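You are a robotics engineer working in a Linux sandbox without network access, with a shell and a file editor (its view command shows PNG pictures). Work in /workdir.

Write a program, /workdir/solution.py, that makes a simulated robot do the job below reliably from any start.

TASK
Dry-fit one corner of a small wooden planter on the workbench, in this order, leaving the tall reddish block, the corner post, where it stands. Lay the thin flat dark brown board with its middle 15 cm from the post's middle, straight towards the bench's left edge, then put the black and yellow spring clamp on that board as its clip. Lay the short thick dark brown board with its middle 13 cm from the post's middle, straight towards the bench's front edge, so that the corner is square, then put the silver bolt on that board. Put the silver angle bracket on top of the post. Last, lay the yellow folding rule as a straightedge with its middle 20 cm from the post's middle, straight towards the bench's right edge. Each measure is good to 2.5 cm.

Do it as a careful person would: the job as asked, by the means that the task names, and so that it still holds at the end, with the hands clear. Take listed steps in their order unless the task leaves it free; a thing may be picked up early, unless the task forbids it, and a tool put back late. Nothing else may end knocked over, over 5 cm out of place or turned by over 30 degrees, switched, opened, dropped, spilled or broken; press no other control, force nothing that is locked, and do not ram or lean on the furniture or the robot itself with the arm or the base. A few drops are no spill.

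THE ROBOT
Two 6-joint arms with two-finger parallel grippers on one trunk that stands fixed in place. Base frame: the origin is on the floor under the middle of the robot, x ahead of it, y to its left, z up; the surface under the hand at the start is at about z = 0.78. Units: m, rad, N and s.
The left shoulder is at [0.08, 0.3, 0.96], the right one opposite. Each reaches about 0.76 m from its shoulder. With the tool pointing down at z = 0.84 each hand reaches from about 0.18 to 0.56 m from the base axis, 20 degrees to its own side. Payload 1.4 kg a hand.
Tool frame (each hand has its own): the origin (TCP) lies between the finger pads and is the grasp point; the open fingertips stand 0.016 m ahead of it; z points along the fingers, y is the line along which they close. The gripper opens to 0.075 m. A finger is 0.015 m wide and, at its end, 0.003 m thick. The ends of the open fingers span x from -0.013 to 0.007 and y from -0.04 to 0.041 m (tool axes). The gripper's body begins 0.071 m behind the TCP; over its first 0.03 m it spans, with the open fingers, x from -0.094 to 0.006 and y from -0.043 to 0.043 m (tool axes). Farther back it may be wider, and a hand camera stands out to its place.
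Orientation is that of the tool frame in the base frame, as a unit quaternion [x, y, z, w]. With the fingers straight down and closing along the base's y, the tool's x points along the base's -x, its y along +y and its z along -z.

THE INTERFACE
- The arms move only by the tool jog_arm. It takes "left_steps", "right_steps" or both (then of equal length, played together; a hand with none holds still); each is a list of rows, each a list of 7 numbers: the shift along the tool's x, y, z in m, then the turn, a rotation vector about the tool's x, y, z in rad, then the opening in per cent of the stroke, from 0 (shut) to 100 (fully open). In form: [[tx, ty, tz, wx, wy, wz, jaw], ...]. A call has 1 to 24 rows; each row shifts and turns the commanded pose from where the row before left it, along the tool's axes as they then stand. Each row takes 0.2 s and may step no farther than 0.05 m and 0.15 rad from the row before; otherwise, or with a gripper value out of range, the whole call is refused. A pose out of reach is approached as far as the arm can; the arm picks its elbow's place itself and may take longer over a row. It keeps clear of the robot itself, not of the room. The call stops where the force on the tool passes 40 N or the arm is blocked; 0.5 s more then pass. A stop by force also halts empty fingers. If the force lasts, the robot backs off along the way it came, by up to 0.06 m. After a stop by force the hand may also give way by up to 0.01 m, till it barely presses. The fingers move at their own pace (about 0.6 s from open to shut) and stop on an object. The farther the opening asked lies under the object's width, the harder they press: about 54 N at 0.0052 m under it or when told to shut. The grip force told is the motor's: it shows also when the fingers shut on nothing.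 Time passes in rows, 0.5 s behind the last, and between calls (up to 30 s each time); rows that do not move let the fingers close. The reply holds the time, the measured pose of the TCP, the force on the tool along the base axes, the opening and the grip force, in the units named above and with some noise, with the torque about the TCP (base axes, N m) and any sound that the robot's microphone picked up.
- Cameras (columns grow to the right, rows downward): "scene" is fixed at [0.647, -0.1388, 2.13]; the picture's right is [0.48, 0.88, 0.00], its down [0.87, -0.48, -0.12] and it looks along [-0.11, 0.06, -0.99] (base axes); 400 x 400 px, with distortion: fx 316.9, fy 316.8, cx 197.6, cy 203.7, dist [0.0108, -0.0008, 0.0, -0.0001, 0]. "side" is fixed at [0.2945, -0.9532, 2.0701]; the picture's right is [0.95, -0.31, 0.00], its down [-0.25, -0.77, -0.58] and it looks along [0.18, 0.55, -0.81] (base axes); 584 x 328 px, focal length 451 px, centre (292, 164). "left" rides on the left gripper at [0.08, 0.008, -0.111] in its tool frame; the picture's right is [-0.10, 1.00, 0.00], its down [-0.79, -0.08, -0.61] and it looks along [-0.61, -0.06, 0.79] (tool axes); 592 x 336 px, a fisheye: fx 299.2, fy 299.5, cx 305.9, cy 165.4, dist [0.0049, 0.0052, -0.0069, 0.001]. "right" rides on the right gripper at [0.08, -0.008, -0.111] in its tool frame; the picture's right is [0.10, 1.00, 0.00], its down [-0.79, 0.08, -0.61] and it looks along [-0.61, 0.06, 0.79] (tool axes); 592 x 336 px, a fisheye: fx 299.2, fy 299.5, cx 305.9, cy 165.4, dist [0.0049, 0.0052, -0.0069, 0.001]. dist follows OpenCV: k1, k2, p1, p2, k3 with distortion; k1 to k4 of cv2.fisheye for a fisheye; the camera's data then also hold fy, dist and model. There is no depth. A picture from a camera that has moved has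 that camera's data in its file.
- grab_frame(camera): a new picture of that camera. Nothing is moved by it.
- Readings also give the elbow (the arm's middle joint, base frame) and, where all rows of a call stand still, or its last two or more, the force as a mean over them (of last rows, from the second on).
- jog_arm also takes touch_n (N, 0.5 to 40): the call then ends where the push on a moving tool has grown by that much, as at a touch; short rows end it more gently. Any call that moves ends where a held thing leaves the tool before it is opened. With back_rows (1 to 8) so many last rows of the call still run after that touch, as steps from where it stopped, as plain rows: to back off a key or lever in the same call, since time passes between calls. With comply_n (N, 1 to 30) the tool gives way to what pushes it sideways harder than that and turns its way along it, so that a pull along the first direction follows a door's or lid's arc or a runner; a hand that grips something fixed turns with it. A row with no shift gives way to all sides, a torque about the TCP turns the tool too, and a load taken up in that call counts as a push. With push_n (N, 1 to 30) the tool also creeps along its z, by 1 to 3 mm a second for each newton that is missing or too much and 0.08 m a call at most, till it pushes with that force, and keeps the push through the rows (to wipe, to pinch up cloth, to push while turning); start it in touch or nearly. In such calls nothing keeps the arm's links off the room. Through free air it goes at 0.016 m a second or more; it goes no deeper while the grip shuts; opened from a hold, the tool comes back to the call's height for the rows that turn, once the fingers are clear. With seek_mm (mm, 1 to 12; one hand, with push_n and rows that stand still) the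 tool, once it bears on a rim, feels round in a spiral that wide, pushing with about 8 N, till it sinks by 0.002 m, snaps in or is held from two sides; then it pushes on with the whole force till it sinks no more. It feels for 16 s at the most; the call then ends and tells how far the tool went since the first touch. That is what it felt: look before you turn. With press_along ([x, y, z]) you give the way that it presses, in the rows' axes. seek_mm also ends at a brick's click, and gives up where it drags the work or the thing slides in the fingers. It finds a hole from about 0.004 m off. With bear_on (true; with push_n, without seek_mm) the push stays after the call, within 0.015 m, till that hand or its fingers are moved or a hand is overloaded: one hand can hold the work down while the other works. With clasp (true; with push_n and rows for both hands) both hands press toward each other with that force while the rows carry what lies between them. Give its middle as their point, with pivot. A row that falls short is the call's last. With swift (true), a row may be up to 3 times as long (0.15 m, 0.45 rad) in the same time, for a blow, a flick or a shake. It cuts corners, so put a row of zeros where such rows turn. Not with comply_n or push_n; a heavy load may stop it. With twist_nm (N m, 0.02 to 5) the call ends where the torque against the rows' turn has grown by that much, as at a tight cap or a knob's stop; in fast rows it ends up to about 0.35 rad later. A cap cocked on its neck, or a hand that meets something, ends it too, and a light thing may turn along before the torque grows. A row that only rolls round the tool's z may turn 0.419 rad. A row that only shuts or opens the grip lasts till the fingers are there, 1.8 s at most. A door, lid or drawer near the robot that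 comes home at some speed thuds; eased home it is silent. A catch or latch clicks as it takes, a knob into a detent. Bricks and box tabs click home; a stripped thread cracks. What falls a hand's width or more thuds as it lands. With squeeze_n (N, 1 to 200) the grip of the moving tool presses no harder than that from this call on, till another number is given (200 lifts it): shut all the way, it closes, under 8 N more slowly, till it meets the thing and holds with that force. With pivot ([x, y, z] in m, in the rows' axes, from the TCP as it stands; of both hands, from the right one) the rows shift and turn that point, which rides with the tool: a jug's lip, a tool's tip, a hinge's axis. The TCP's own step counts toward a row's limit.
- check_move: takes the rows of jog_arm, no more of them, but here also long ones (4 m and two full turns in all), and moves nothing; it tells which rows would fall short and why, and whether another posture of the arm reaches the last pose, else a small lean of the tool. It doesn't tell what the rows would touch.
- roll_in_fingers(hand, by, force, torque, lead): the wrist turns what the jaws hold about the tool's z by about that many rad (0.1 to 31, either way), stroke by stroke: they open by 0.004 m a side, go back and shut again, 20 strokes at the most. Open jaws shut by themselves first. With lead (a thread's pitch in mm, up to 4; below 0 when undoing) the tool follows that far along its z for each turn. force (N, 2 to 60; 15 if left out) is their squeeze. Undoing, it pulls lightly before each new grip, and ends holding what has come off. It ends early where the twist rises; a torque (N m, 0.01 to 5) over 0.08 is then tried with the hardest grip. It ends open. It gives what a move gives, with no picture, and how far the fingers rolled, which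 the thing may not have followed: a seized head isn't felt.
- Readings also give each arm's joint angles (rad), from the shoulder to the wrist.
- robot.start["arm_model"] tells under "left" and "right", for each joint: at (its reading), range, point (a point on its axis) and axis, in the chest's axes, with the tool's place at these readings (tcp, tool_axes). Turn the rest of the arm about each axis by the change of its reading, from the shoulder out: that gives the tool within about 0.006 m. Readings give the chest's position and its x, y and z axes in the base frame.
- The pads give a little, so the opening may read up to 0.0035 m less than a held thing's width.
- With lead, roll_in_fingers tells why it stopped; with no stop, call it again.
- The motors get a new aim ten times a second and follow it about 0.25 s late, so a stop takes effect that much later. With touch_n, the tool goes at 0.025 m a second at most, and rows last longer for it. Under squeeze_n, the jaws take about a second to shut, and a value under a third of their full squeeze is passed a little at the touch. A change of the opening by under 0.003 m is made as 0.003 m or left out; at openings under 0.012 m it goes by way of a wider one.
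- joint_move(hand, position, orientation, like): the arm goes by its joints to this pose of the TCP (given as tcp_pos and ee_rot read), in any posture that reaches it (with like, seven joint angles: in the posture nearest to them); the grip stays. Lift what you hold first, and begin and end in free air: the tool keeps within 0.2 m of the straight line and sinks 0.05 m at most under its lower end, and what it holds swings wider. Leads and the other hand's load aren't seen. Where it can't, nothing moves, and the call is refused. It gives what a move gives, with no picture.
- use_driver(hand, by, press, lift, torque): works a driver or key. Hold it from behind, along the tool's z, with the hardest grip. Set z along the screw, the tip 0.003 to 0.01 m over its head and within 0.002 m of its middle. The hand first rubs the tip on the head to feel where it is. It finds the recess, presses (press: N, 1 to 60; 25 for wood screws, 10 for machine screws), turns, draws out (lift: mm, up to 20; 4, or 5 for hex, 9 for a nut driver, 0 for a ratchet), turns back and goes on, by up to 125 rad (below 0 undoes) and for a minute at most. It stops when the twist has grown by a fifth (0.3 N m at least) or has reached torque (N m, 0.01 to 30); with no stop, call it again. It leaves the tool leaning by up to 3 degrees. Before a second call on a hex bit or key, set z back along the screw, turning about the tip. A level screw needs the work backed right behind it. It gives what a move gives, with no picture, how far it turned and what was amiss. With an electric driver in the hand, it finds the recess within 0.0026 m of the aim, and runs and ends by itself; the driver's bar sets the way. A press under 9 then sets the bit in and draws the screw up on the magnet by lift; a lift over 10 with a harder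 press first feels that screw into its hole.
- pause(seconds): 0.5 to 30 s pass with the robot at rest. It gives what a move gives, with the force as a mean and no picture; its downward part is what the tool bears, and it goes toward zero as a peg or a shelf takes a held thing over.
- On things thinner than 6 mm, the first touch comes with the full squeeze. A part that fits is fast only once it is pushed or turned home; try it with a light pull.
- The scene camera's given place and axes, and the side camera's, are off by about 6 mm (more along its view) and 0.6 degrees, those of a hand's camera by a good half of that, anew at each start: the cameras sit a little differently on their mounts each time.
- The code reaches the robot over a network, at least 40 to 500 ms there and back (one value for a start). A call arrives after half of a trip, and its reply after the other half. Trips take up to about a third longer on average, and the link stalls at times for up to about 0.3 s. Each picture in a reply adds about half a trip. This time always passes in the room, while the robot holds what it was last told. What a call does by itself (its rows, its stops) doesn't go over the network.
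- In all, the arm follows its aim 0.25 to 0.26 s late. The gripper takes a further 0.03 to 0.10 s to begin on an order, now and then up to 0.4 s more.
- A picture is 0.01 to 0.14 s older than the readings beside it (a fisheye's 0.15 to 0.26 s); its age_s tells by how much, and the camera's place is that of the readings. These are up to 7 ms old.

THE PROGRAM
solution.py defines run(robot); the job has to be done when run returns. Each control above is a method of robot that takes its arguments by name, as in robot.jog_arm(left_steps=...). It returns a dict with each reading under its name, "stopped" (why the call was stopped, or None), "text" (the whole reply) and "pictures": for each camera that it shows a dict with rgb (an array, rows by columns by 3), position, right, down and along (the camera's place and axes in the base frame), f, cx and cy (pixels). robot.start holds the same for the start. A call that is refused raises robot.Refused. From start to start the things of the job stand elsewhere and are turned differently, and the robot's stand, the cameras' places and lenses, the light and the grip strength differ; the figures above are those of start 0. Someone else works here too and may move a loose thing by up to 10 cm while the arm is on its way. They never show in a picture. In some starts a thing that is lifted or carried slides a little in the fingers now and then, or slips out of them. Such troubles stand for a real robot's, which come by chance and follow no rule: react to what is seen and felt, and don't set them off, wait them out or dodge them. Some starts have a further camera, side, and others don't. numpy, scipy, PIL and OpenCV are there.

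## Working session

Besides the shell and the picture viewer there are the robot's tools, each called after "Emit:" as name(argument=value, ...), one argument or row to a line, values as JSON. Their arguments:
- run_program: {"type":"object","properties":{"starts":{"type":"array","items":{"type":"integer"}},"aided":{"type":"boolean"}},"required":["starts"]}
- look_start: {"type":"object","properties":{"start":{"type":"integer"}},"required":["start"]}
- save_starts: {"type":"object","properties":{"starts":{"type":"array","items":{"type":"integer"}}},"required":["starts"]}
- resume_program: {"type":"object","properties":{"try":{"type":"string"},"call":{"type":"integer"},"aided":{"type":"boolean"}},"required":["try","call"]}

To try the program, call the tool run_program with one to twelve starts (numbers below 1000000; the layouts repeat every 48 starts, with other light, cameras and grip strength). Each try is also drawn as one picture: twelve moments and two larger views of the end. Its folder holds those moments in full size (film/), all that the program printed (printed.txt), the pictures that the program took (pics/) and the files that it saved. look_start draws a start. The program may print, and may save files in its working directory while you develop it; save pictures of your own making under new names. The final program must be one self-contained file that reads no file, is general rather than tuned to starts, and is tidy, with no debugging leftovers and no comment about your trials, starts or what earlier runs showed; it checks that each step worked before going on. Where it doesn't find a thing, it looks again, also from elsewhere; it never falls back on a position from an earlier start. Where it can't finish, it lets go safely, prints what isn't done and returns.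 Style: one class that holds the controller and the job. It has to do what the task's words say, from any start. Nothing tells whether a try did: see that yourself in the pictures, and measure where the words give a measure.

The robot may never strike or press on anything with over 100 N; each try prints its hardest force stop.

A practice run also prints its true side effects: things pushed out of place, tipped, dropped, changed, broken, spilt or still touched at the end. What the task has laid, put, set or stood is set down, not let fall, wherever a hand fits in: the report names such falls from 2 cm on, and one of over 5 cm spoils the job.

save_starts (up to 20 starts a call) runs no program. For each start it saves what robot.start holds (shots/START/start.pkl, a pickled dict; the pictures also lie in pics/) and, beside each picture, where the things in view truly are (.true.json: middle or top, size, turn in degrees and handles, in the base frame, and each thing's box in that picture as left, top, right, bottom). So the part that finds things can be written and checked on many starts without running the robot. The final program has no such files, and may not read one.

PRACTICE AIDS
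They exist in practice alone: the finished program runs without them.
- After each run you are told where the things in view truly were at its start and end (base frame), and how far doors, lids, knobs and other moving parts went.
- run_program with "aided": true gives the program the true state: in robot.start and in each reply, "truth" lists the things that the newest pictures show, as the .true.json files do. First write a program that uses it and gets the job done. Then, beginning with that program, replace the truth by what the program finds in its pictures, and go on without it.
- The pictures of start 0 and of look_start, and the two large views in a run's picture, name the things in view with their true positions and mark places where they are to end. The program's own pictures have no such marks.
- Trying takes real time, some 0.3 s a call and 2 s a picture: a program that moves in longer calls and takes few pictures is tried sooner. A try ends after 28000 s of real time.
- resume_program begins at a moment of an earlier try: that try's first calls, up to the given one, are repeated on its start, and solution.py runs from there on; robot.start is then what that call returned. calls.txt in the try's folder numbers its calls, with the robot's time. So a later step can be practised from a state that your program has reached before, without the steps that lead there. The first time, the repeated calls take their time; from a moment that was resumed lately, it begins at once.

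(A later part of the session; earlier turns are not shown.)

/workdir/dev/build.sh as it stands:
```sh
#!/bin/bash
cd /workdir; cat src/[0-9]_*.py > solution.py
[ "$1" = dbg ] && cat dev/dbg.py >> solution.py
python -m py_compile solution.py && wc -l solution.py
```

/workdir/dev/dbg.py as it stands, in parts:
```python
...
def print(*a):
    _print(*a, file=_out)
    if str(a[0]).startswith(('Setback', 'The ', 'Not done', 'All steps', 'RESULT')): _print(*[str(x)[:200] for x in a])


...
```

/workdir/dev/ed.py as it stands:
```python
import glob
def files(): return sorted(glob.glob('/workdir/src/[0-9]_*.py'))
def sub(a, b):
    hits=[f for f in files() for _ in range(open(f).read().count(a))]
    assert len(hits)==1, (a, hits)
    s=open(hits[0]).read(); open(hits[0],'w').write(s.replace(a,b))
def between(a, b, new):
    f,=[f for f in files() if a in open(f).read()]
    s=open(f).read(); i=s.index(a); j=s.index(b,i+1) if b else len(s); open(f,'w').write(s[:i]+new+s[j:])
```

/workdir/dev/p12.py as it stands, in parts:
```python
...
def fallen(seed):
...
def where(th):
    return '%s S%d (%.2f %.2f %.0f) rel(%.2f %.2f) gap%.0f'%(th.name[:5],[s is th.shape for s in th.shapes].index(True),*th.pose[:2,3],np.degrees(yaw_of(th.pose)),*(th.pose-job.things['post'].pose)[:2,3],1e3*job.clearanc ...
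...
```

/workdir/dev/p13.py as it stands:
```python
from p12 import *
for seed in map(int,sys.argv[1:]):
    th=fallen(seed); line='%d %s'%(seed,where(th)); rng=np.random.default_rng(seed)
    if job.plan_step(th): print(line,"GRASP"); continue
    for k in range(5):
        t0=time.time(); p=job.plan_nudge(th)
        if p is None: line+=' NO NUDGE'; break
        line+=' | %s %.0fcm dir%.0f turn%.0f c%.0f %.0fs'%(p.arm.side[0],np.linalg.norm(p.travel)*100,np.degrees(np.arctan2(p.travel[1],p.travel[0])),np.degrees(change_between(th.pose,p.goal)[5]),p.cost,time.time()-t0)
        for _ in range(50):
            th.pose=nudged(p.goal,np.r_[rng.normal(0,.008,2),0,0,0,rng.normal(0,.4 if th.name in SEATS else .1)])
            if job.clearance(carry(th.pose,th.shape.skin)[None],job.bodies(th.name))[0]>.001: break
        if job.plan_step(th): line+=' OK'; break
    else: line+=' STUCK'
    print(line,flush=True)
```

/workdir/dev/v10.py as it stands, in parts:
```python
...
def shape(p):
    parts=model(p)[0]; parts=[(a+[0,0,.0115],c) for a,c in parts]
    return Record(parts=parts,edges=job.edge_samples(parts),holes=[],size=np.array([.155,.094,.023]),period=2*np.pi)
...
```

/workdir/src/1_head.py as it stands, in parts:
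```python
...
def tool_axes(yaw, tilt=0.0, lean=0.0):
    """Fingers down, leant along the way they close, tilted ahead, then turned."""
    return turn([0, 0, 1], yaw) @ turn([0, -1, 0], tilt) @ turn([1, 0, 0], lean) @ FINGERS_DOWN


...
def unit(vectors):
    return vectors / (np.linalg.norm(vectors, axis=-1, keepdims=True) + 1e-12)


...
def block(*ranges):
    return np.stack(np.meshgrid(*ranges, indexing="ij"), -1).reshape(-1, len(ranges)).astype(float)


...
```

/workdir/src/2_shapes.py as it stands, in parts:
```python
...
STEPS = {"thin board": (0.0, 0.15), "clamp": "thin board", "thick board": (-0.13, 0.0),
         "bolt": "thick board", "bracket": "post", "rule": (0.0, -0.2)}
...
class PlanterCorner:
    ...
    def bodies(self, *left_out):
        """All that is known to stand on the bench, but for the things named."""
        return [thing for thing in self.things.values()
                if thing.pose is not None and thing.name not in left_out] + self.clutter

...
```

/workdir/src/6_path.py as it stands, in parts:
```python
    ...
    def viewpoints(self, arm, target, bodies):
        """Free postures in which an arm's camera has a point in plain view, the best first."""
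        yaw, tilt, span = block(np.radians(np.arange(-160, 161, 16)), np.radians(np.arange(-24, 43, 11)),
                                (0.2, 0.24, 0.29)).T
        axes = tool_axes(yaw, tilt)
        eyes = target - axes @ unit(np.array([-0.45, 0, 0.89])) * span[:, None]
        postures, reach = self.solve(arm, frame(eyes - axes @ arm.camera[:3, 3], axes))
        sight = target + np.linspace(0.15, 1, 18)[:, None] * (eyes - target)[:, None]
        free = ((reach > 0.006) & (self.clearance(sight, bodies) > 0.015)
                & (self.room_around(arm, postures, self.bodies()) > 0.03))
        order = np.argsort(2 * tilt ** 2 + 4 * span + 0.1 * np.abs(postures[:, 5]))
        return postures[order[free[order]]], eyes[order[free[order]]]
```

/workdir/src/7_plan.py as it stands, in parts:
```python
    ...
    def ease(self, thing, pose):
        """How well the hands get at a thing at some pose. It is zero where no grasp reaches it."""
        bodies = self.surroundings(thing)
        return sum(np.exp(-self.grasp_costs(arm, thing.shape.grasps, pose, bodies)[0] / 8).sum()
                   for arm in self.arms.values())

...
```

```bash
cd /workdir; for s in 57 54 75 66; do echo == $s; awk '/NUDGE/{n=1} /PICK/{if(n)print; n=0} n' runs/023_start$s/log.txt | grep -v " look \| glide \|track\|rival" | sed 's/survey thin.*clamp/survey clamp/; s/sweep  thin.*clamp/sweep clamp/' | cut -c1-165; done
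```

```text
== 57
[150 321s] NUDGE bolt right from [ 0.705 -0.284] to [ 0.658 -0.356] turn-33 travel [-0.044 -0.106  0.   ] z [ 0.84  0.   -0.54] x [-0.27 -0.87 -0.42] cost10
The bolt is nudged at call 150
[155 336s]       feel  [ 0.7 -2.1  0.2] F [ 4.  1. -0.] w13.2
[156 338s]       feel  [-1.7  0.5 -0.9] F [ 6.  1. -3.] w13.2
[157 340s]       feel  [-0.3 -0.4  0. ] F [ 6.  1. -3.] w13.2
[158 341s]       feel  [ 0.6 -0.7  1.1] F [ 4.  1. -2.] w13.2
[159 343s]       feel  [-0.  -0.2 -0.3] F [ 6.  1. -4.] w13.2
[164 350s] survey clamp*(-1 0 1d) brack*(0 0 1d) bolt(-47 -15 -69d)
[167 356s]    inspect bolt 1 0.27/1.00 (-51 3 160d)
[170 361s]    inspect bolt 2 0.27/1.00 (-51 -1 161d)
[173 367s]    inspect bolt 3 0.25/1.00 (-52 3 161d)
The bolt isn't where it seemed to be.
[176 374s]    adopt bolt 0.26/0.73 (-48 505 -16d)
[176 374s] survey clamp*(-1 0 1d) brack*(0 0 1d) bolt(-48 505 -16d)
[196 414s]    adopt post 0.51/1.00 (11 8 0d)
[196 414s]    adopt bolt 0.52/1.00 (4 -1 1d)
[196 414s] sweep clamp*(0 -2 1d) brack*(2 -1 1d) bolt(4 -1 1d) S [0. 0. 0. 0.]
[199 438s]    inspect bolt 1 0.63/1.00 (7 -0 -2d)
[199 438s]    adopt bolt 0.63/1.00 (7 -0 -2d)
[199 438s] PICK bolt right w58 open75 tilt42 slant0 cost6.1 at [ 0.699 -0.343  0.797] entry [-0.018 -0.006  0.029]
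[243 511s] NUDGE bracket right from [ 0.728 -0.09 ] to [ 0.747 -0.136] turn41 travel [-0.    -0.085  0.   ] z [ 0.66  0.66 -0.37] x [ 0.71 -0.71 -0.  ] cost28
The bracket is nudged at call 243
[249 531s]       feel  [ 0.9 -0.1  0.3] F [-5. -2.  2.] w13.2
[250 532s]       feel  [1.5 1.  1.3] F [ 5.  3. -3.] w13.2
[251 534s]       feel  [-0.5  0.6  0.1] F [ 9.  3. -6.] w13.2
[252 536s]       feel  [-0.1 -1.9 -0.7] F [ 5.  2. -3.] w13.2
[258 548s]    adopt bracket 0.31/1.00 (3 -5 1d)
[258 548s] survey clamp*(0 -2 1d) brack(3 -5 1d) bolt*(1 -3 1d)
[261 563s]    inspect bracket 1 0.65/1.00 (1 -0 -1d)
[261 563s]    adopt bracket 0.65/1.00 (1 -0 -1d)
[261 563s] PICK bracket right w3 open43 tilt60 slant17 cost9.5 at [ 0.726 -0.103  0.826] entry [-0.031 -0.022  0.035]
== 54
[140 350s] NUDGE bolt right from [ 0.711 -0.158] to [ 0.674 -0.154] turn25 travel [-0.06   0.025  0.   ] z [ 0.59  0.59 -0.54] x [ 0.42 -0.8  -0.42] cost29
The bolt is nudged at call 140
[148 375s]       feel  [1.7 0.3 7.4] F [-11.  -2.   1.] w13.5
[149 377s]       feel  [-0.6 -0.6 -5.1] F [ 4. -0.  1.] w13.5
[150 378s]       feel  [-1.6  1.  -2. ] F [1. 0. 0.] w13.5
[151 382s]       feel  [-0.7  0.4 -1. ] F [10.  1. -2.] w13.5
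[152 384s]       feel  [0.4 0.3 0.5] F [ 8.  1. -3.] w13.5
[153 387s]       feel  [ 2.8 -0.7  6.8] F [ 6.  2. -2.] w13.5
[154 388s]       feel  [2.1 1.4 6.1] F [-5. -1. -1.] w13.5
[155 389s]       feel  [ 2.6 -1.6  5.4] F [-6. -0.  2.] w13.5
[156 391s]       feel  [2.4 1.  4.8] F [-8. -2.  2.] w13.5
[162 403s] survey clamp*(1 -2 0d) brack*(-3 -1 -1d) bolt(-47 1 26d)
[165 411s]    inspect bolt 1 0.59/0.58 (11 -4 170d)
[165 411s]    adopt bolt 0.59/0.58 (11 -4 170d)
[165 411s] PICK bolt right w10 open50 tilt48 slant17 cost8.8 at [ 0.723 -0.163  0.796] entry [-0.025 -0.007  0.034]
[188 460s] NUDGE bracket right from [ 0.696 -0.242] to [ 0.691 -0.263] turn-42 travel [-0.046 -0.046  0.   ] z [ 0.71  0.   -0.71] x [-0. -1. -0.] cost10
The bracket is nudged at call 188
[194 483s]       feel  [-0.2 -2.9  2.3] F [-1.  1.  2.] w12.9
[195 485s]       feel  [-0.5  0.8  0.1] F [-8. -1.  2.] w12.9
[196 488s]       feel  [ 0.7 -0.7  1.7] F [ 7.  3. -0.] w12.9
[197 490s]       feel  [ 0.5 -1.6  0.5] F [ 7.  2. -2.] w12.9
[198 492s]       feel  [ 0.9 -2.3  3.1] F [ 5.  2. -2.] w12.9
[199 494s]       feel  [ 0.2 -0.2  1.1] F [-9. -1.  3.] w12.9
[205 506s]    adopt bracket 0.47/1.00 (-1 -1 -3d)
[205 506s] survey clamp*(1 -2 0d) brack(-1 -1 -3d) bolt*(-0 2 1d)
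[208 520s]    inspect bracket 1 0.92/1.00 (-3 -1 -3d)
[208 520s]    adopt bracket 0.92/1.00 (-3 -1 -3d)
[208 520s] PICK bracket right w3 open37 tilt42 slant0 cost4.2 at [ 0.683 -0.303  0.821] entry [-0.032 -0.     0.05 ]
== 75
[53 141s] NUDGE clamp left from [0.598 0.202] to [0.596 0.28 ] turn-24 travel [-0.044  0.106  0.   ] z [ 0.48 -0.13 -0.87] x [-0.19  0.95 -0.25] cost5
The clamp is nudged at call 53
[59 160s]       feel  [ 0.6  0.  -2.5] F [-5.  3.  2.] w12.6
[60 163s]       feel  [ 1.9 -0.  -0.5] F [ 4. -2. -2.] w12.6
[61 165s]       feel  [ 2.7 -2.3  3.1] F [ 6. -3. -1.] w12.6
[62 166s]       feel  [ 5.5 -2.3  5.7] F [ 5. -3. -1.] w12.6
[63 168s]       feel  [ 5.2 -4.2  5.3] F [ 5. -3.  0.] w12.6
[64 169s]       feel  [ 3.  -0.9  4.8] F [-4. -1.  2.] w12.6
[65 170s]       feel  [ 4.4 -2.4  4.2] F [1. 0. 3.] w12.6
[66 171s]       feel  [ 4.5 -1.8  3.1] F [ 3. -2.  0.] w12.6
[72 180s]    adopt clamp 0.42/1.00 (-1 -3 3d)
[72 180s] survey clamp(-1 -3 3d) brack*(-1 -1 -1d) bolt*(2 -1 -1d)
[75 190s]    inspect clamp 1 0.47/0.93 (0 -3 -0d)
[75 190s]    adopt clamp 0.47/0.93 (0 -3 -0d)
[75 190s] PICK clamp left w16 open50 tilt24 slant0 cost3.8 at [0.542 0.191 0.799] entry [0.    0.    0.043]
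[141 304s] NUDGE bracket right from [ 0.642 -0.118] to [ 0.654 -0.11 ] turn43 travel [0.052 0.    0.   ] z [ 0.42  0.73 -0.54] x [-0.87  0.5  -0.  ] cost26
The bracket is nudged at call 141
[146 320s]       feel  [ 1.1 -0.2  3.4] F [-5. -1.  2.] w12.6
[147 321s]       feel  [-1.4  1.  -2.9] F [ 1. -1.  2.] w12.6
[148 322s]       feel  [-0.7 -1.6 -1.3] F [-5.  1. -0.] w12.6
[149 325s]       feel  [1.7 0.9 3.6] F [-8.  1.  2.] w12.6
[150 328s]       feel  [-0.7 -2.5  0.5] F [-2. -0.  0.] w12.6
[155 336s]    adopt bracket 0.39/1.00 (-1 4 -2d)
[155 336s] survey clamp*(1 -1 -1d) brack(-1 4 -2d) bolt*(-1 2 2d)
The bracket isn't where it seemed to be.
[157 336s]    adopt bracket 0.38/1.00 (-1 5 -2d)
[157 336s] survey clamp*(1 -1 -1d) brack(-1 5 -2d) bolt*(-1 2 2d)
[180 398s]    adopt post 0.48/1.00 (-11 -0 1d)
[180 398s]    adopt bracket 0.42/1.00 (-1 -1 1d)
[180 398s] sweep clamp*(2 -3 -1d) brack(-1 -1 1d) bolt*(-0 1 2d) S [0. 0. 0. 0.]
[183 431s]    inspect bracket 1 0.44/1.00 (-2 -4 0d)
[183 431s]    adopt bracket 0.44/1.00 (-2 -4 0d)
[183 431s] PICK bracket right w3 open50 tilt-18 slant43 cost17.0 at [ 0.624 -0.133  0.822] entry [-0.012 -0.018  0.037]
== 66
[170 414s] NUDGE bracket right from [ 0.682 -0.157] to [ 0.702 -0.168] turn41 travel [0.052 0.    0.   ] z [ 0.66  0.66 -0.37] x [-0.71  0.71 -0.  ] cost31
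The bracket is nudged at call 170
[175 432s]       feel  [1.6 2.  1. ] F [-6.  0.  4.] w13.2
[176 435s]       feel  [0.5 1.2 0.7] F [-8.  1.  3.] w13.2
[177 438s]       feel  [-0.   3.8  1.5] F [-14.   2.   4.] w13.2
[178 439s]       feel  [ 0.2  0.5 -0.6] F [ 9. -0. -1.] w13.2
[183 450s] survey clamp*(-0 -2 1d) brack(-2 2 10d) bolt*(1 -1 1d)
The bracket isn't where it seemed to be.
[185 450s]    adopt bracket 0.52/1.00 (-428 233 -91d)
[185 450s] survey clamp*(-0 -2 1d) brack(-428 233 -91d) bolt*(1 -1 1d)
[207 518s]    adopt post 0.39/1.00 (-2 -3 2d)
[207 518s]    adopt bracket 0.48/1.00 (-1 2 0d)
[207 518s] sweep clamp*(-0 -2 1d) brack(-1 2 0d) bolt*(1 -1 1d) S [0. 0. 0. 0.]
The bracket isn't where it seemed to be.
[210 553s]    adopt bracket 0.50/1.00 (-428 233 -91d)
[210 553s] survey clamp*(-0 -2 1d) brack(-428 233 -91d) bolt*(1 -1 1d)
[237 628s]    adopt post 0.41/1.00 (-3 -2 2d)
[237 628s]    adopt bracket 0.45/1.00 (-1 0 1d)
[237 628s] sweep clamp*(0 -3 1d) brack(-1 0 1d) bolt*(2 -2 1d) S [0. 0. 0. 0.]
[240 662s]    inspect bracket 1 0.76/1.00 (-1 0 2d)
[240 662s]    adopt bracket 0.76/1.00 (-1 0 2d)
[240 662s] PICK bracket right w3 open49 tilt60 slant42 cost14.2 at [ 0.723 -0.178  0.826] entry [0.    0.    0.051]
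```

```bash
cd /workdir; cat > dev/p15.py <<'EOF'
from p12 import *
n=z=0; few=0
for seed in range(0,640):
    if seed%8>4: continue
    th=fallen(seed)
    if th is None or not job.ease(th,th.pose): continue
    target=th.pose[:3,3]+[0,0,th.shape.size[2]/2]; blinds=[b for b in job.bodies(th.name) if b.name!=STEPS[th.name]]
    c=sum(len(job.viewpoints(a,target,blinds)[0]) for a in job.arms.values()); n+=1; z+=c==0; few+=c<4
    if c==0: print(where(th))
print(n,z,few)
EOF
OMP_NUM_THREADS=1 timeout 280 python dev/p15.py
PYTHONPATH=dev python - <<'EOF'
from ed import *
sub('''        yaw, tilt, span = block(np.radians(np.arange(-160, 161, 16)), np.radians(np.arange(-24, 43, 11)),
                                (0.2, 0.24, 0.29)).T
        axes = tool_axes(yaw, tilt)
        eyes = target - axes @ unit(np.array([-0.45, 0, 0.89])) * span[:, None]
''','''        yaw, tilt, span, aside = block(np.radians(np.arange(-160, 161, 16)), np.radians(np.arange(-24, 43, 11)),
                                       (0.2, 0.24, 0.29), (-0.5, 0, 0.5)).T
        axes, gaze = tool_axes(yaw, tilt), unit(np.c_[0.15 * np.abs(aside) - 0.45, aside, 0 * yaw + 0.89])
        eyes = target - np.einsum("nij,nj->ni", axes, gaze) * span[:, None]
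''')
sub('''np.argsort(2 * tilt ** 2 + 4 * span + 0.1 * np.abs(postures[:, 5]))''','''np.argsort(2 * tilt ** 2 + 4 * span + 0.1 * np.abs(postures[:, 5]) + 2 * np.abs(aside))''')
EOF
OMP_NUM_THREADS=1 timeout 280 python dev/p15.py
```

```text
brack S2 (0.72 -0.07 115) rel(0.17 -0.04) gap60
brack S0 (0.71 -0.05 -6) rel(0.18 0.02) gap60
brack S3 (0.68 -0.10 -38) rel(0.14 -0.00) gap57
brack S3 (0.66 0.10 -178) rel(0.08 0.04) gap22
358 4 21
358 0 2
```

```bash
cd /workdir; awk 'length>120{print FILENAME": "FNR": "length}' src/*.py; dev/build.sh dbg
```

```text
1826 solution.py
```

Emit:
run_program(
  starts=[201,162,147,166,207],
  aided=true,
)

```text
start 201: the program ran to its end; ended at 498 s after 226 calls; force stops 0; side effects: none; picture: runs/024_start201/film.png
truly, at the start (base frame, m): walnut offcut middle [0.481, 0.094, 0.79], turned -90.0 degrees; workbench top top [0.71, 0.06, 0.78], turned -90.0 degrees; spring clamp middle [0.662, 0.234, 0.792], turned 8.0 degrees; walnut offcut middle [0.429, -0.186, 0.8], turned 0.0 degrees; bolt middle [0.69, -0.29, 0.789], turned -103.0 degrees; angle bracket middle [0.715, -0.096, 0.81], turned -64.0 degrees; cherry block middle [0.576, 0.06, 0.845], turned -90.0 degrees; folding rule middle [0.474, -0.436, 0.797], turned -90.0 degrees; left bench drawer middle [0.575, 0.322, 0.645], slid to 0.0 (shut 0.0, open 0.36); right bench drawer middle [0.575, -0.203, 0.645], slid to 0.0 (shut 0.0, open 0.36); peg holder middle [0.733, 0.37, 0.826], turned -85.0 degrees
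truly, at the end (base frame, m): walnut offcut middle [0.576, 0.211, 0.79], turned -91.0 degrees; workbench top top [0.71, 0.06, 0.78], turned -90.0 degrees; spring clamp middle [0.578, 0.218, 0.812], turned -1.0 degrees; walnut offcut middle [0.447, 0.063, 0.8], turned 0.0 degrees; bolt middle [0.456, 0.06, 0.829], turned -12.0 degrees; angle bracket middle [0.58, 0.064, 0.94], turned -50.0 degrees; cherry block middle [0.576, 0.06, 0.845], turned -90.0 degrees; folding rule middle [0.563, -0.138, 0.797], turned 89.0 degrees
truly, parts that move: left bench drawer slides from 0 (shut) to 360 (open) mm: 0 at the start, 0 to 0 on the way, 0 at the end; right bench drawer slides from 0 (shut) to 360 (open) mm: 0 at the start, 0 to 0 on the way, 0 at the end; clamp pad slides from -18 (shut) to 120 (open) mm: -0 at the start, -0 to -0 on the way, -0 at the end; clamp screw turns from 0 (shut) to 360 (open) degrees: -0 at the start, -0 to -0 on the way, -0 at the end
All steps are done and measured.
RESULT post 0 | thin  0,1,-1d,h20 clamp 2,7,z22 thick 1,3,0d,h40 bolt 9,-3,z29 brack 4,4,z95 rule -13,2,-1d,h34

start 162: the program ran to its end; ended at 493 s after 230 calls; force stops 0; side effects: none; picture: runs/024_start162/film.png
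truly, at the start (base frame, m): walnut offcut middle [0.444, 0.055, 0.79], turned -90.0 degrees; workbench top top [0.66, 0.11, 0.78], turned -90.0 degrees; spring clamp middle [0.527, 0.154, 0.792], turned 98.0 degrees; walnut offcut middle [0.369, -0.178, 0.8], turned 0.0 degrees; bolt middle [0.539, -0.386, 0.789], turned 81.0 degrees; angle bracket middle [0.686, -0.155, 0.81], turned 140.0 degrees; cherry block middle [0.585, -0.127, 0.845], turned -90.0 degrees; folding rule middle [0.501, -0.343, 0.797], turned -90.0 degrees; left bench drawer middle [0.525, 0.372, 0.645], slid to 0.0 (shut 0.0, open 0.36); right bench drawer middle [0.525, -0.153, 0.645], slid to 0.0 (shut 0.0, open 0.36); wood screw middle [0.702, 0.352, 0.809], turned -48.0 degrees; peg holder middle [0.696, 0.42, 0.826], turned -85.0 degrees; wood screw middle [0.69, 0.488, 0.809], turned -85.0 degrees; pencil middle [0.751, -0.43, 0.784], turned -90.0 degrees
truly, at the end (base frame, m): walnut offcut middle [0.579, 0.021, 0.79], turned -91.0 degrees; workbench top top [0.66, 0.11, 0.78], turned -90.0 degrees; spring clamp middle [0.574, 0.021, 0.813], turned 164.0 degrees; walnut offcut middle [0.454, -0.127, 0.8], turned 1.0 degrees; bolt middle [0.455, -0.127, 0.829], turned 179.0 degrees; angle bracket middle [0.585, -0.123, 0.94], turned 100.0 degrees; cherry block middle [0.585, -0.127, 0.845], turned -90.0 degrees; folding rule middle [0.575, -0.322, 0.797], turned 91.0 degrees
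truly, parts that move: left bench drawer slides from 0 (shut) to 360 (open) mm: 0 at the start, 0 to 0 on the way, 0 at the end; right bench drawer slides from 0 (shut) to 360 (open) mm: 0 at the start, 0 to 0 on the way, 0 at the end; clamp screw turns from 0 (shut) to 360 (open) degrees: -0 at the start, -0 to -0 on the way, -0 at the end; clamp pad slides from -18 (shut) to 120 (open) mm: -0 at the start, -0 to -0 on the way, -0 at the end
Setback (stop at call 102)
Setback: stopped in row 8 (left hand): the held thing left the tool; the commanded pose is now the measured one
Setback: the bracket isn't before the fingers
All steps are done and measured.
RESULT post 0 | thin  -6,-2,-1d,h20 clamp -5,0,z23 thick -1,0,1d,h40 bolt 1,0,z29 brack 0,4,z95 rule -10,5,1d,h34

start 147: the program ran to its end; ended at 402 s after 187 calls; force stops 0; side effects: none; picture: runs/024_start147/film.png
truly, at the start (base frame, m): walnut offcut middle [0.36, 0.252, 0.79], turned -90.0 degrees; workbench top top [0.66, 0.11, 0.78], turned -90.0 degrees; spring clamp middle [0.512, 0.174, 0.792], turned 127.0 degrees; walnut offcut middle [0.543, -0.096, 0.8], turned 0.0 degrees; bolt middle [0.562, -0.298, 0.789], turned -111.0 degrees; angle bracket middle [0.658, -0.177, 0.81], turned -103.0 degrees; cherry block middle [0.573, -0.006, 0.845], turned -90.0 degrees; folding rule middle [0.395, -0.266, 0.797], turned -90.0 degrees; wood screw middle [0.656, 0.376, 0.809], turned -48.0 degrees; left bench drawer middle [0.525, 0.372, 0.645], slid to 0.0 (shut 0.0, open 0.36); peg holder middle [0.65, 0.444, 0.826], turned -85.0 degrees; right bench drawer middle [0.525, -0.153, 0.645], slid to 0.0 (shut 0.0, open 0.36); wood screw middle [0.644, 0.512, 0.809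], turned -85.0 degrees; pencil middle [0.751, -0.43, 0.784], turned -90.0 degrees
truly, at the end (base frame, m): walnut offcut middle [0.577, 0.14, 0.79], turned -91.0 degrees; workbench top top [0.66, 0.11, 0.78], turned -90.0 degrees; spring clamp middle [0.582, 0.133, 0.812], turned -180.0 degrees; walnut offcut middle [0.444, -0.004, 0.8], turned -2.0 degrees; bolt middle [0.434, 0.0, 0.829], turned 176.0 degrees; angle bracket middle [0.581, -0.002, 0.94], turned -50.0 degrees; cherry block middle [0.573, -0.006, 0.845], turned -90.0 degrees; folding rule middle [0.569, -0.206, 0.797], turned 89.0 degrees
truly, parts that move: left bench drawer slides from 0 (shut) to 360 (open) mm: 0 at the start, 0 to 0 on the way, 0 at the end; right bench drawer slides from 0 (shut) to 360 (open) mm: 0 at the start, 0 to 0 on the way, 0 at the end; clamp screw turns from 0 (shut) to 360 (open) degrees: -0 at the start, -0 to -0 on the way, -0 at the end; clamp pad slides from -18 (shut) to 120 (open) mm: -0 at the start, -0 to -0 on the way, -0 at the end
All steps are done and measured.
RESULT post 0 | thin  4,-4,-1d,h20 clamp 5,-7,z22 thick 1,2,-2d,h40 bolt -10,4,z29 brack 8,4,z95 rule -4,0,-1d,h34

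start 166: the program ran to its end; ended at 432 s after 202 calls; force stops 0; side effects: none; picture: runs/024_start166/film.png
truly, at the start (base frame, m): walnut offcut middle [0.402, 0.16, 0.79], turned -90.0 degrees; workbench top top [0.61, 0.11, 0.78], turned -90.0 degrees; spring clamp middle [0.545, 0.196, 0.792], turned -3.0 degrees; walnut offcut middle [0.302, -0.09, 0.8], turned 0.0 degrees; bolt middle [0.553, -0.212, 0.789], turned -81.0 degrees; angle bracket middle [0.471, -0.143, 0.81], turned 170.0 degrees; cherry block middle [0.533, 0.055, 0.845], turned -90.0 degrees; folding rule middle [0.268, -0.407, 0.797], turned -90.0 degrees; wood screw middle [0.606, 0.322, 0.809], turned -48.0 degrees; peg holder middle [0.6, 0.39, 0.826], turned -85.0 degrees; wood screw middle [0.594, 0.458, 0.809], turned -85.0 degrees; right bench drawer middle [0.475, -0.153, 0.645], slid to 0.0 (shut 0.0, open 0.36); pencil middle [0.701, -0.43, 0.784], turned -90.0 degrees; wood screw middle [0.629, 0.606, 0.809], turned -47.0 degrees; clamp holder middle [0.7, 0.595, 0.825], turned -84.0 degrees
truly, at the end (base frame, m): walnut offcut middle [0.528, 0.208, 0.79], turned -88.0 degrees; workbench top top [0.61, 0.11, 0.78], turned -90.0 degrees; spring clamp middle [0.528, 0.214, 0.812], turned 4.0 degrees; walnut offcut middle [0.401, 0.051, 0.8], turned -179.0 degrees; bolt middle [0.401, 0.051, 0.829], turned 1.0 degrees; angle bracket middle [0.528, 0.052, 0.94], turned -142.0 degrees; cherry block middle [0.533, 0.055, 0.845], turned -90.0 degrees; folding rule middle [0.538, -0.141, 0.797], turned 90.0 degrees
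truly, parts that move: right bench drawer slides from 0 (shut) to 360 (open) mm: 0 at the start, 0 to 0 on the way, 0 at the end; left bench drawer slides from 0 (shut) to 360 (open) mm: 0 at the start, 0 to 0 on the way, 0 at the end; clamp screw turns from 0 (shut) to 360 (open) degrees: -0 at the start, -0 to -0 on the way, -0 at the end; clamp pad slides from -18 (shut) to 120 (open) mm: -0 at the start, -0 to -0 on the way, -0 at the end
All steps are done and measured.
RESULT post 0 | thin  -5,3,2d,h20 clamp 0,6,z22 thick -2,-4,1d,h40 bolt 0,0,z29 brack -5,-3,z95 rule 5,4,0d,h34

start 207: the program ran to its end; ended at 654 s after 256 calls; force stops 0; side effects: none; picture: runs/024_start207/film.png
truly, at the start (base frame, m): walnut offcut middle [0.383, 0.301, 0.79], turned -90.0 degrees; workbench top top [0.66, 0.11, 0.78], turned -90.0 degrees; spring clamp middle [0.494, 0.268, 0.792], turned -116.0 degrees; walnut offcut middle [0.368, -0.131, 0.8], turned 0.0 degrees; bolt middle [0.565, -0.154, 0.789], turned 165.0 degrees; angle bracket middle [0.554, -0.087, 0.81], turned -2.0 degrees; cherry block middle [0.55, 0.062, 0.845], turned -90.0 degrees; folding rule middle [0.391, -0.363, 0.797], turned -90.0 degrees; left bench drawer middle [0.525, 0.372, 0.645], slid to 0.0 (shut 0.0, open 0.36); peg holder middle [0.65, 0.451, 0.826], turned -85.0 degrees; right bench drawer middle [0.525, -0.153, 0.645], slid to 0.0 (shut 0.0, open 0.36); wood screw middle [0.644, 0.519, 0.809], turned -85.0 degrees; pencil middle [0.751, -0.43, 0.784], turned -90.0 degrees
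truly, at the end (base frame, m): walnut offcut middle [0.549, 0.217, 0.79], turned -90.0 degrees; workbench top top [0.66, 0.11, 0.78], turned -90.0 degrees; spring clamp middle [0.548, 0.205, 0.812], turned -176.0 degrees; walnut offcut middle [0.422, 0.064, 0.8], turned -179.0 degrees; bolt middle [0.414, 0.062, 0.827], turned 176.0 degrees; angle bracket middle [0.554, 0.063, 0.94], turned -48.0 degrees; cherry block middle [0.55, 0.062, 0.845], turned -90.0 degrees; folding rule middle [0.553, -0.139, 0.797], turned 90.0 degrees
truly, parts that move: left bench drawer slides from 0 (shut) to 360 (open) mm: 0 at the start, 0 to 0 on the way, 0 at the end; right bench drawer slides from 0 (shut) to 360 (open) mm: 0 at the start, 0 to 0 on the way, 0 at the end; clamp pad slides from -18 (shut) to 120 (open) mm: -0 at the start, -0 to -0 on the way, -0 at the end
Setback (stop at call 148)
Setback: stopped in row 5 (right hand): the held thing left the tool; the commanded pose is now the measured one
The bolt isn't where it seemed to be.
All steps are done and measured.
RESULT post 0 | thin  -1,5,0d,h20 clamp -1,-12,z22 thick 2,2,1d,h40 bolt -8,-2,z27 brack 4,1,z95 rule 3,-1,0d,h34
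```

```bash
cd /workdir; sed -i 's/\bnudged(/displaced(/g' src/*.py dev/p13.py; awk 'length>120{print FILENAME": "FNR": "length}' src/*.py; dev/build.sh; python -m pyflakes solution.py 2>&1 | head; grep -n "open(\|pickle\|truth\|import \|print(" solution.py; grep -n "#" solution.py | grep -v -- "-----" ; sed -n '/def ease/,/looking around/p' solution.py
```

```text
1710 solution.py
python3.13: No module named pyflakes
8:from contextlib import suppress
9:from functools import cache
10:from itertools import combinations, product
11:from types import SimpleNamespace as Record
13:import cv2
14:import numpy as np
15:from scipy.sparse.csgraph import dijkstra
16:from scipy.spatial import ConvexHull
17:from scipy.spatial.transform import Rotation
1460:        print(f"The {thing.name} isn't where it seemed to be.")
1591:            print(f"Setback: {setback}")
1706:        print("Not done: " + ", ".join(left) + "." if left else "All steps are done and measured.")
25:# How far each joint trails its aim through weight and through friction, and how far its turn moves the hand.
30:# Sections of a finger from its tip back: tool z, rearmost tool x, thickness.
36:# The map of the bench: its first cell, the size of a cell and the number of cells.
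39:# The calibration vector: the overhead camera's error (x, y, turn, scale), then for each
40:# arm its joints' offsets, its camera's seat and the play of its joints in this posture.
47:# Colour classes, and the planes of a picture's feature stack that hold them.
177:# The directions for which it is worked out what a thing hides of itself.
180:# Each thing's parts and grips, and the rotation vectors of the ways in which it may lie.
193:# The job in its order. A thing goes on another one, or on the bench at an offset from the
194:# post (ahead, to the left) with its length along that offset.
198:# The score of a fit that shows a thing beyond doubt in one close view.
201:# The point of a thing that goes over the middle of the one it is put on.
204:# Where the left hand goes to look over the bench (the right one mirrored): x, y, z, turn, tilt.
    def ease(self, thing, pose):
        """How well the hands get at a thing at some pose. It is zero where no grasp reaches it."""
        bodies = self.surroundings(thing)
        return sum(np.exp(-self.grasp_costs(arm, thing.shape.grasps, pose, bodies)[0] / 8).sum()
                   for arm in self.arms.values())

    def slides(self, thing, bodies):
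        """The harmless ways to slide a thing with a fingertip: its contact, its travel and the thing's new pose."""
        skin = carry(thing.pose, thing.shape.skin[thing.shape.skin[:, 2] > 0.008] * [1, 1, 0])
        inertia = (thing.shape.size[:2] ** 2).sum() / 12
        for axes, share in product(turn([0, 0, 1], np.arange(16) * np.pi / 8), (-0.6, 0, 0.6)):
            along, across = ((skin - skin.mean(0)) @ axes[:, :2]).T
            met = np.abs(across - share * np.abs(across).max()) < 0.008
            if not met.any():
                continue
            step, poses = 0.01 * axes[:, 0], [thing.pose]
            contact = skin.mean(0) + axes[:, :2] @ [along[met].min(), across[met].mean()]
            while len(poses) < 10 and abs(change_between(thing.pose, poses[-1])[5]) < 0.7:
                lever = contact + (len(poses) - 1) * step - poses[-1][:3, 3]
                spin = np.cross(lever, step) / (inertia + lever @ lever)
                poses.append(displaced(poses[-1], np.r_[step - np.cross(spin, lever), spin]))
            poses = np.array(poses)
            gaps = self.clearance(carry(poses, thing.shape.skin), bodies)
            free = gaps > np.minimum(gaps[0] + 0.001 * np.arange(len(poses)), 0.02) - 0.003
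            room = np.cumprod(free & self.on_bench(poses[:, :3, 3], 0.04)).sum() - 1
            for count in {room, min(room, 4)} if room > 2 else ():
                yield contact, (count - 1) * step, poses[count]

    def plan_nudge(self, thing):
        """A push with the fingertips that takes a thing to where the hands get at it best, or None."""
        yaw, tilt, roll = np.radians(block(np.arange(-75, 76, 15), (10, 30, 45, 57, 68), np.arange(-120, 121, 30))).T
        tools, points = frame([0, 0, 0], tool_axes(yaw, tilt) @ turn([0, 0, 1], roll)), self.hand_points(NUDGE_OPENING)
        tips = carry(tools, points[points[:, 2] == FINGER[0, 0]])
        tools = shifted(tools, np.c_[-tips[..., :2].mean(1), 0.005 - tips[..., 2].min(1)])
        tools = tools[carry(tools, points)[..., 2].min(1) > 0.003]
        exits = np.stack([np.tile([0, 0, 0.06], (len(tools), 1)), 0.07 * unit([0, 0, 0.3] - tools[:, :3, 2])], 1)
        openings, others, plans = np.full(len(tools), NUDGE_OPENING), self.bodies(thing.name), []
        for (contact, way, goal), lead, arm in product(self.slides(thing, others), (0.022, 0.035), self.arms.values()):
            starts, travel = shifted(tools, contact - lead * unit(way)), way + lead * unit(way)
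            costs, entries = self.station_cost(arm, starts, exits, openings, self.bodies())
            for share in (1, 0.67, 0.33):
                on = np.isfinite(costs)
                further = shifted(starts[on], share * travel)
                costs[on] = costs[on].clip(self.station_cost(arm, further, entries[on, None], openings[on], others)[0])
            best = costs.argmin()
            if np.isfinite(costs[best]):
                cost = costs[best] - 4 * np.log(self.ease(thing, goal) + 1e-4) + 60 * (goal[0, 3] - abs(goal[1, 3]))
                plans.append(Record(arm=arm, cost=cost, start=starts[best], entry=entries[best],
                                    travel=travel, goal=goal))
        return min(plans, key=lambda plan: plan.cost, default=None)

    # ------------------------------------------------------------------ looking around
```

Emit:
run_program(
  starts=[36,37,38,39],
)

```text
start 36: the program ran to its end; ended at 358 s after 166 calls; force stops 0; side effects: none; picture: runs/025_start36/film.png
truly, at the start (base frame, m): walnut offcut middle [0.337, 0.11, 0.79], turned -90.0 degrees; workbench top top [0.66, 0.11, 0.78], turned -90.0 degrees; spring clamp middle [0.524, 0.252, 0.792], turned 159.0 degrees; walnut offcut middle [0.359, -0.095, 0.8], turned 0.0 degrees; bolt middle [0.605, -0.288, 0.789], turned -97.0 degrees; angle bracket middle [0.543, -0.136, 0.81], turned 176.0 degrees; cherry block middle [0.521, -0.016, 0.845], turned -90.0 degrees; folding rule middle [0.426, -0.318, 0.797], turned -90.0 degrees; left bench drawer middle [0.525, 0.372, 0.645], slid to 0.0 (shut 0.0, open 0.36); wood screw middle [0.656, 0.403, 0.809], turned -48.0 degrees; right bench drawer middle [0.525, -0.153, 0.645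], slid to 0.0 (shut 0.0, open 0.36); peg holder middle [0.65, 0.471, 0.826], turned -85.0 degrees; wood screw middle [0.644, 0.539, 0.809], turned -85.0 degrees; pencil middle [0.751, -0.43, 0.784], turned -90.0 degrees
truly, at the end (base frame, m): walnut offcut middle [0.509, 0.137, 0.79], turned -88.0 degrees; workbench top top [0.66, 0.11, 0.78], turned -90.0 degrees; spring clamp middle [0.506, 0.126, 0.812], turned -178.0 degrees; walnut offcut middle [0.39, -0.02, 0.8], turned 1.0 degrees; bolt middle [0.396, -0.026, 0.829], turned 0.0 degrees; angle bracket middle [0.519, -0.018, 0.94], turned -149.0 degrees; cherry block middle [0.521, -0.016, 0.845], turned -90.0 degrees; folding rule middle [0.523, -0.218, 0.797], turned 91.0 degrees
truly, parts that move: left bench drawer slides from 0 (shut) to 360 (open) mm: 0 at the start, 0 to 0 on the way, 0 at the end; right bench drawer slides from 0 (shut) to 360 (open) mm: 0 at the start, 0 to 0 on the way, 0 at the end; clamp pad slides from -18 (shut) to 120 (open) mm: -0 at the start, -0 to -0 on the way, -0 at the end; clamp screw turns from 0 (shut) to 360 (open) degrees: -0 at the start, -0 to -0 on the way, -0 at the end
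All steps are done and measured.

start 37: the program ran to its end; ended at 517 s after 220 calls; force stops 0; side effects: none; picture: runs/025_start37/film.png
truly, at the start (base frame, m): walnut offcut middle [0.371, 0.106, 0.79], turned -90.0 degrees; workbench top top [0.66, 0.11, 0.78], turned -90.0 degrees; spring clamp middle [0.569, 0.133, 0.792], turned 63.0 degrees; walnut offcut middle [0.411, -0.124, 0.8], turned 0.0 degrees; bolt middle [0.589, -0.196, 0.789], turned 54.0 degrees; angle bracket middle [0.659, -0.225, 0.81], turned 102.0 degrees; cherry block middle [0.518, -0.088, 0.845], turned -90.0 degrees; folding rule middle [0.498, -0.34, 0.797], turned -90.0 degrees; wood screw middle [0.656, 0.283, 0.809], turned -48.0 degrees; peg holder middle [0.65, 0.351, 0.826], turned -85.0 degrees; left bench drawer middle [0.525, 0.372, 0.645], slid to 0.0 (shut 0.0, open 0.36); wood screw middle [0.644, 0.419, 0.809], turned -85.0 degrees; right bench drawer middle [0.525, -0.153, 0.645], slid to 0.0 (shut 0.0, open 0.36); pencil middle [0.751, -0.43, 0.784], turned -90.0 degrees; clamp holder middle [0.75, 0.556, 0.825], turned -84.0 degrees
truly, at the end (base frame, m): walnut offcut middle [0.515, 0.066, 0.79], turned -88.0 degrees; workbench top top [0.66, 0.11, 0.78], turned -90.0 degrees; spring clamp middle [0.515, 0.058, 0.812], turned -178.0 degrees; walnut offcut middle [0.384, -0.092, 0.8], turned -179.0 degrees; bolt middle [0.388, -0.089, 0.829], turned 0.0 degrees; angle bracket middle [0.534, -0.078, 0.94], turned 110.0 degrees; cherry block middle [0.518, -0.088, 0.845], turned -90.0 degrees; folding rule middle [0.522, -0.29, 0.797], turned 91.0 degrees
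truly, parts that move: left bench drawer slides from 0 (shut) to 360 (open) mm: 0 at the start, 0 to 0 on the way, 0 at the end; right bench drawer slides from 0 (shut) to 360 (open) mm: 0 at the start, 0 to 0 on the way, 0 at the end; clamp screw turns from 0 (shut) to 360 (open) degrees: -0 at the start, -0 to -0 on the way, -0 at the end; clamp pad slides from -18 (shut) to 120 (open) mm: -0 at the start, -0 to -0 on the way, -0 at the end
Setback: the bracket isn't before the fingers
All steps are done and measured.

start 38: the program ran to its end; ended at 474 s after 184 calls; force stops 0; side effects: none; picture: runs/025_start38/film.png
truly, at the start (base frame, m): walnut offcut middle [0.421, 0.263, 0.79], turned -90.0 degrees; workbench top top [0.71, 0.16, 0.78], turned -90.0 degrees; spring clamp middle [0.51, 0.183, 0.792], turned -97.0 degrees; walnut offcut middle [0.451, 0.02, 0.8], turned 0.0 degrees; bolt middle [0.556, -0.09, 0.789], turned 22.0 degrees; angle bracket middle [0.736, -0.046, 0.81], turned 156.0 degrees; cherry block middle [0.741, 0.125, 0.845], turned -90.0 degrees; folding rule middle [0.57, -0.279, 0.797], turned -90.0 degrees; left bench drawer middle [0.575, 0.422, 0.645], slid to 0.0 (shut 0.0, open 0.36); right bench drawer middle [0.575, -0.103, 0.645], slid to 0.0 (shut 0.0, open 0.36); wood screw middle [0.75, 0.402, 0.809], turned -48.0 degrees; peg holder middle [0.744, 0.47, 0.826], turned -85.0 degrees; pencil middle [0.801, -0.38, 0.784], turned -90.0 degrees; wood screw middle [0.738, 0.538, 0.809], turned -85.0 degrees
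truly, at the end (base frame, m): walnut offcut middle [0.832, 0.286, 0.79], turned -90.0 degrees; workbench top top [0.71, 0.16, 0.78], turned -90.0 degrees; spring clamp middle [0.478, 0.451, 0.792], turned -143.0 degrees; walnut offcut middle [0.451, 0.02, 0.8], turned 0.0 degrees; bolt middle [0.556, -0.09, 0.789], turned 22.0 degrees; angle bracket middle [0.736, -0.046, 0.81], turned 156.0 degrees; cherry block middle [0.741, 0.125, 0.845], turned -90.0 degrees; folding rule middle [0.57, -0.279, 0.797], turned -90.0 degrees
truly, parts that move: left bench drawer slides from 0 (shut) to 360 (open) mm: 0 at the start, 0 to 0 on the way, 0 at the end; right bench drawer slides from 0 (shut) to 360 (open) mm: 0 at the start, 0 to 0 on the way, 0 at the end
Setback: no way was found to move the thin board
Setback: no way was found to move the thin board
Setback: no way was found to move the thin board
Setback: no way was found to move the thin board
Not done: thin board, clamp, thick board, bolt, bracket, rule.

start 39: the program ran to its end; ended at 372 s after 166 calls; force stops 0; side effects: none; picture: runs/025_start39/film.png
truly, at the start (base frame, m): walnut offcut middle [0.398, 0.169, 0.79], turned -90.0 degrees; workbench top top [0.66, 0.16, 0.78], turned -90.0 degrees; spring clamp middle [0.497, 0.33, 0.792], turned -5.0 degrees; walnut offcut middle [0.385, -0.048, 0.8], turned 0.0 degrees; bolt middle [0.612, -0.353, 0.789], turned -58.0 degrees; angle bracket middle [0.672, -0.138, 0.81], turned 161.0 degrees; cherry block middle [0.494, -0.029, 0.845], turned -90.0 degrees; folding rule middle [0.499, -0.292, 0.797], turned -90.0 degrees; left bench drawer middle [0.525, 0.422, 0.645], slid to 0.0 (shut 0.0, open 0.36);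 peg holder middle [0.65, 0.434, 0.826], turned -85.0 degrees; wood screw middle [0.644, 0.502, 0.809], turned -85.0 degrees; right bench drawer middle [0.525, -0.103, 0.645], slid to 0.0 (shut 0.0, open 0.36); pencil middle [0.751, -0.38, 0.784], turned -90.0 degrees
truly, at the end (base frame, m): walnut offcut middle [0.493, 0.122, 0.79], turned -89.0 degrees; workbench top top [0.66, 0.16, 0.78], turned -90.0 degrees; spring clamp middle [0.494, 0.13, 0.812], turned 2.0 degrees; walnut offcut middle [0.354, -0.031, 0.8], turned -1.0 degrees; bolt middle [0.361, -0.029, 0.829], turned -3.0 degrees; angle bracket middle [0.493, -0.025, 0.94], turned -150.0 degrees; cherry block middle [0.494, -0.029, 0.845], turned -90.0 degrees; folding rule middle [0.493, -0.229, 0.797], turned 90.0 degrees
truly, parts that move: left bench drawer slides from 0 (shut) to 360 (open) mm: 0 at the start, 0 to 0 on the way, 0 at the end; right bench drawer slides from 0 (shut) to 360 (open) mm: 0 at the start, 0 to 0 on the way, 0 at the end; clamp screw turns from 0 (shut) to 360 (open) degrees: -0 at the start, -0 to -0 on the way, -0 at the end; clamp pad slides from -18 (shut) to 120 (open) mm: -0 at the start, -0 to -0 on the way, -0 at the end
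All steps are done and measured.
```

```bash
cd /workdir; cp solution.py solution_v1.py; ls runs/025_start38 runs/025_start38/pics | head -80; cat runs/025_start38/printed.txt; head -c 2500 runs/025_start38/calls.txt
```

```text
runs/025_start38:
calls.txt
film
film.png
pics
printed.txt
solution.py

runs/025_start38/pics:
000_left.json
000_left.png
000_right.json
000_right.png
000_scene.json
000_scene.png
000_side.json
000_side.png
003_scene.json
003_scene.png
004_scene.json
004_scene.png
008_left.json
008_left.png
012_left.json
012_left.png
017_left.json
017_left.png
021_left.json
021_left.png
026_right.json
026_right.png
030_right.json
030_right.png
035_right.json
035_right.png
039_right.json
039_right.png
042_scene.json
042_scene.png
043_scene.json
043_scene.png
047_left.json
047_left.png
057_left.json
057_left.png
068_left.json
068_left.png
070_scene.json
070_scene.png
071_scene.json
071_scene.png
076_left.json
076_left.png
086_left.json
086_left.png
097_scene.json
097_scene.png
098_scene.json
098_scene.png
101_left.json
101_left.png
118_scene.json
118_scene.png
119_scene.json
119_scene.png
122_left.json
122_left.png
135_scene.json
135_scene.png
136_scene.json
136_scene.png
139_left.json
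139_left.png
150_scene.json
150_scene.png
151_scene.json
151_scene.png
155_left.json
155_left.png
168_scene.json
Setback: no way was found to move the thin board
Setback: no way was found to move the thin board
Setback: no way was found to move the thin board
Setback: no way was found to move the thin board
Not done: thin board, clamp, thick board, bolt, bracket, rule.
1 9.7 s jog_arm
2 10.0 s grab_frame
3 10.4 s grab_frame
4 26.2 s jog_arm
5 27.5 s pause
6 27.8 s grab_frame
7 33.1 s jog_arm
8 34.4 s pause
9 34.7 s grab_frame
10 41.7 s jog_arm
11 42.7 s jog_arm
12 43.9 s pause
13 44.2 s grab_frame
14 48.5 s jog_arm
15 49.8 s pause
16 50.1 s grab_frame
17 55.2 s jog_arm
18 58.4 s jog_arm
19 59.7 s pause
20 60.0 s grab_frame
21 63.9 s jog_arm
22 65.2 s pause
23 65.5 s grab_frame
24 71.7 s jog_arm
25 72.7 s jog_arm
26 74.0 s pause
27 74.3 s grab_frame
28 78.5 s jog_arm
29 79.8 s pause
30 80.1 s grab_frame
31 114.5 s jog_arm
32 114.8 s grab_frame
33 115.2 s grab_frame
34 121.3 s jog_arm
35 122.5 s pause
36 122.8 s grab_frame
37 124.7 s jog_arm
38 125.9 s jog_arm
39 128.5 s jog_arm
40 129.9 s jog_arm
41 131.9 s jog_arm
42 136.8 s jog_arm
43 138.1 s pause
44 138.4 s grab_frame
45 141.8 s jog_arm
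46 143.0 s jog_arm
47 145.4 s jog_arm
48 146.6 s jog_arm
49 148.6 s jog_arm
50 150.6 s jog_arm
51 152.7 s jog_arm
52 154.0 s pause
53 154.3 s grab_frame
54 160.3 s jog_arm
55 160.6 s grab_frame
56 161.0 s grab_frame
57 172.8 s jog_arm
58 174.0 s jog_arm
59 175.3 s pause
60 175.6 s grab_frame
61 177.8 s jog_arm
62 179.0 s jog_arm
63 181.4 s jog_arm
64 182.6 s jog_arm
65 184.3 s jog_arm
66 186.1 s jog_arm
67 189.1 s jog_arm
68 190.4 s pause
69 190.7 s grab_frame
70 193.5 s jog_arm
71 195.7 s jog_arm
72 196.9 s jog_arm
73 198.1 s jog_arm
74 199.3 s jog_arm
75 201.1 s jog_arm
76 206.7 s jog_arm
77 208.3 s jog_arm
78 208.6 s grab_frame
79 209.1 s grab_frame
80 214.8 s jog_arm
81 216.1 s pause
82 216.4 s grab_frame
83 219.4 s jog_arm
84 222.4 s jog_arm
85 224.4 s jog_arm
86 226.6 s jog_arm
87 228.8 s jog_arm
88 231.0 s jog_arm
89 233.6 s jog_arm
90 235.9 s jog_arm
91 238.8 s jog_arm
92 242.2 s jog_arm
93 243.8 s jog_arm
94 245.8 s jog_arm
95 250.6 s jog_arm
96 250.8 s grab_frame
97 251.3 s grab_frame
98 262.6 s jog_arm
99 263.9 s pause
100 264.2 s grab_frame
101 265.8 s jog_arm
102 269.0 s jog_arm
103 270.2 s jog_arm
104 272.2 s jog_arm
105 274.4 s jog_arm
106 276.6 s jog_arm
107 277.8 s jog_arm
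108 279.2 s jog_arm
109 281.4 s jog_arm
110 286.7 s jog_arm
111 286.9 s grab_frame
112 287.4 s grab_frame
113 298.8 s jog_arm
114 300.1 s pause
115 300.3 s grab_frame
116 302.8 s jog_arm
117 306.1 s jog_arm
118 307.5 s jog_arm
119 309.9 s jog_arm
120 312.5 s jog_arm
121 313.9 s jog_arm
122 316.3 s jog_arm
123 321.8 s jog_arm
124 322.1 s grab_frame
125 322.5 s grab_frame
126 332.9 s jog_arm
127 334.7 s jog_arm
128 336.0 s pause
129 336.3 s grab_frame
```

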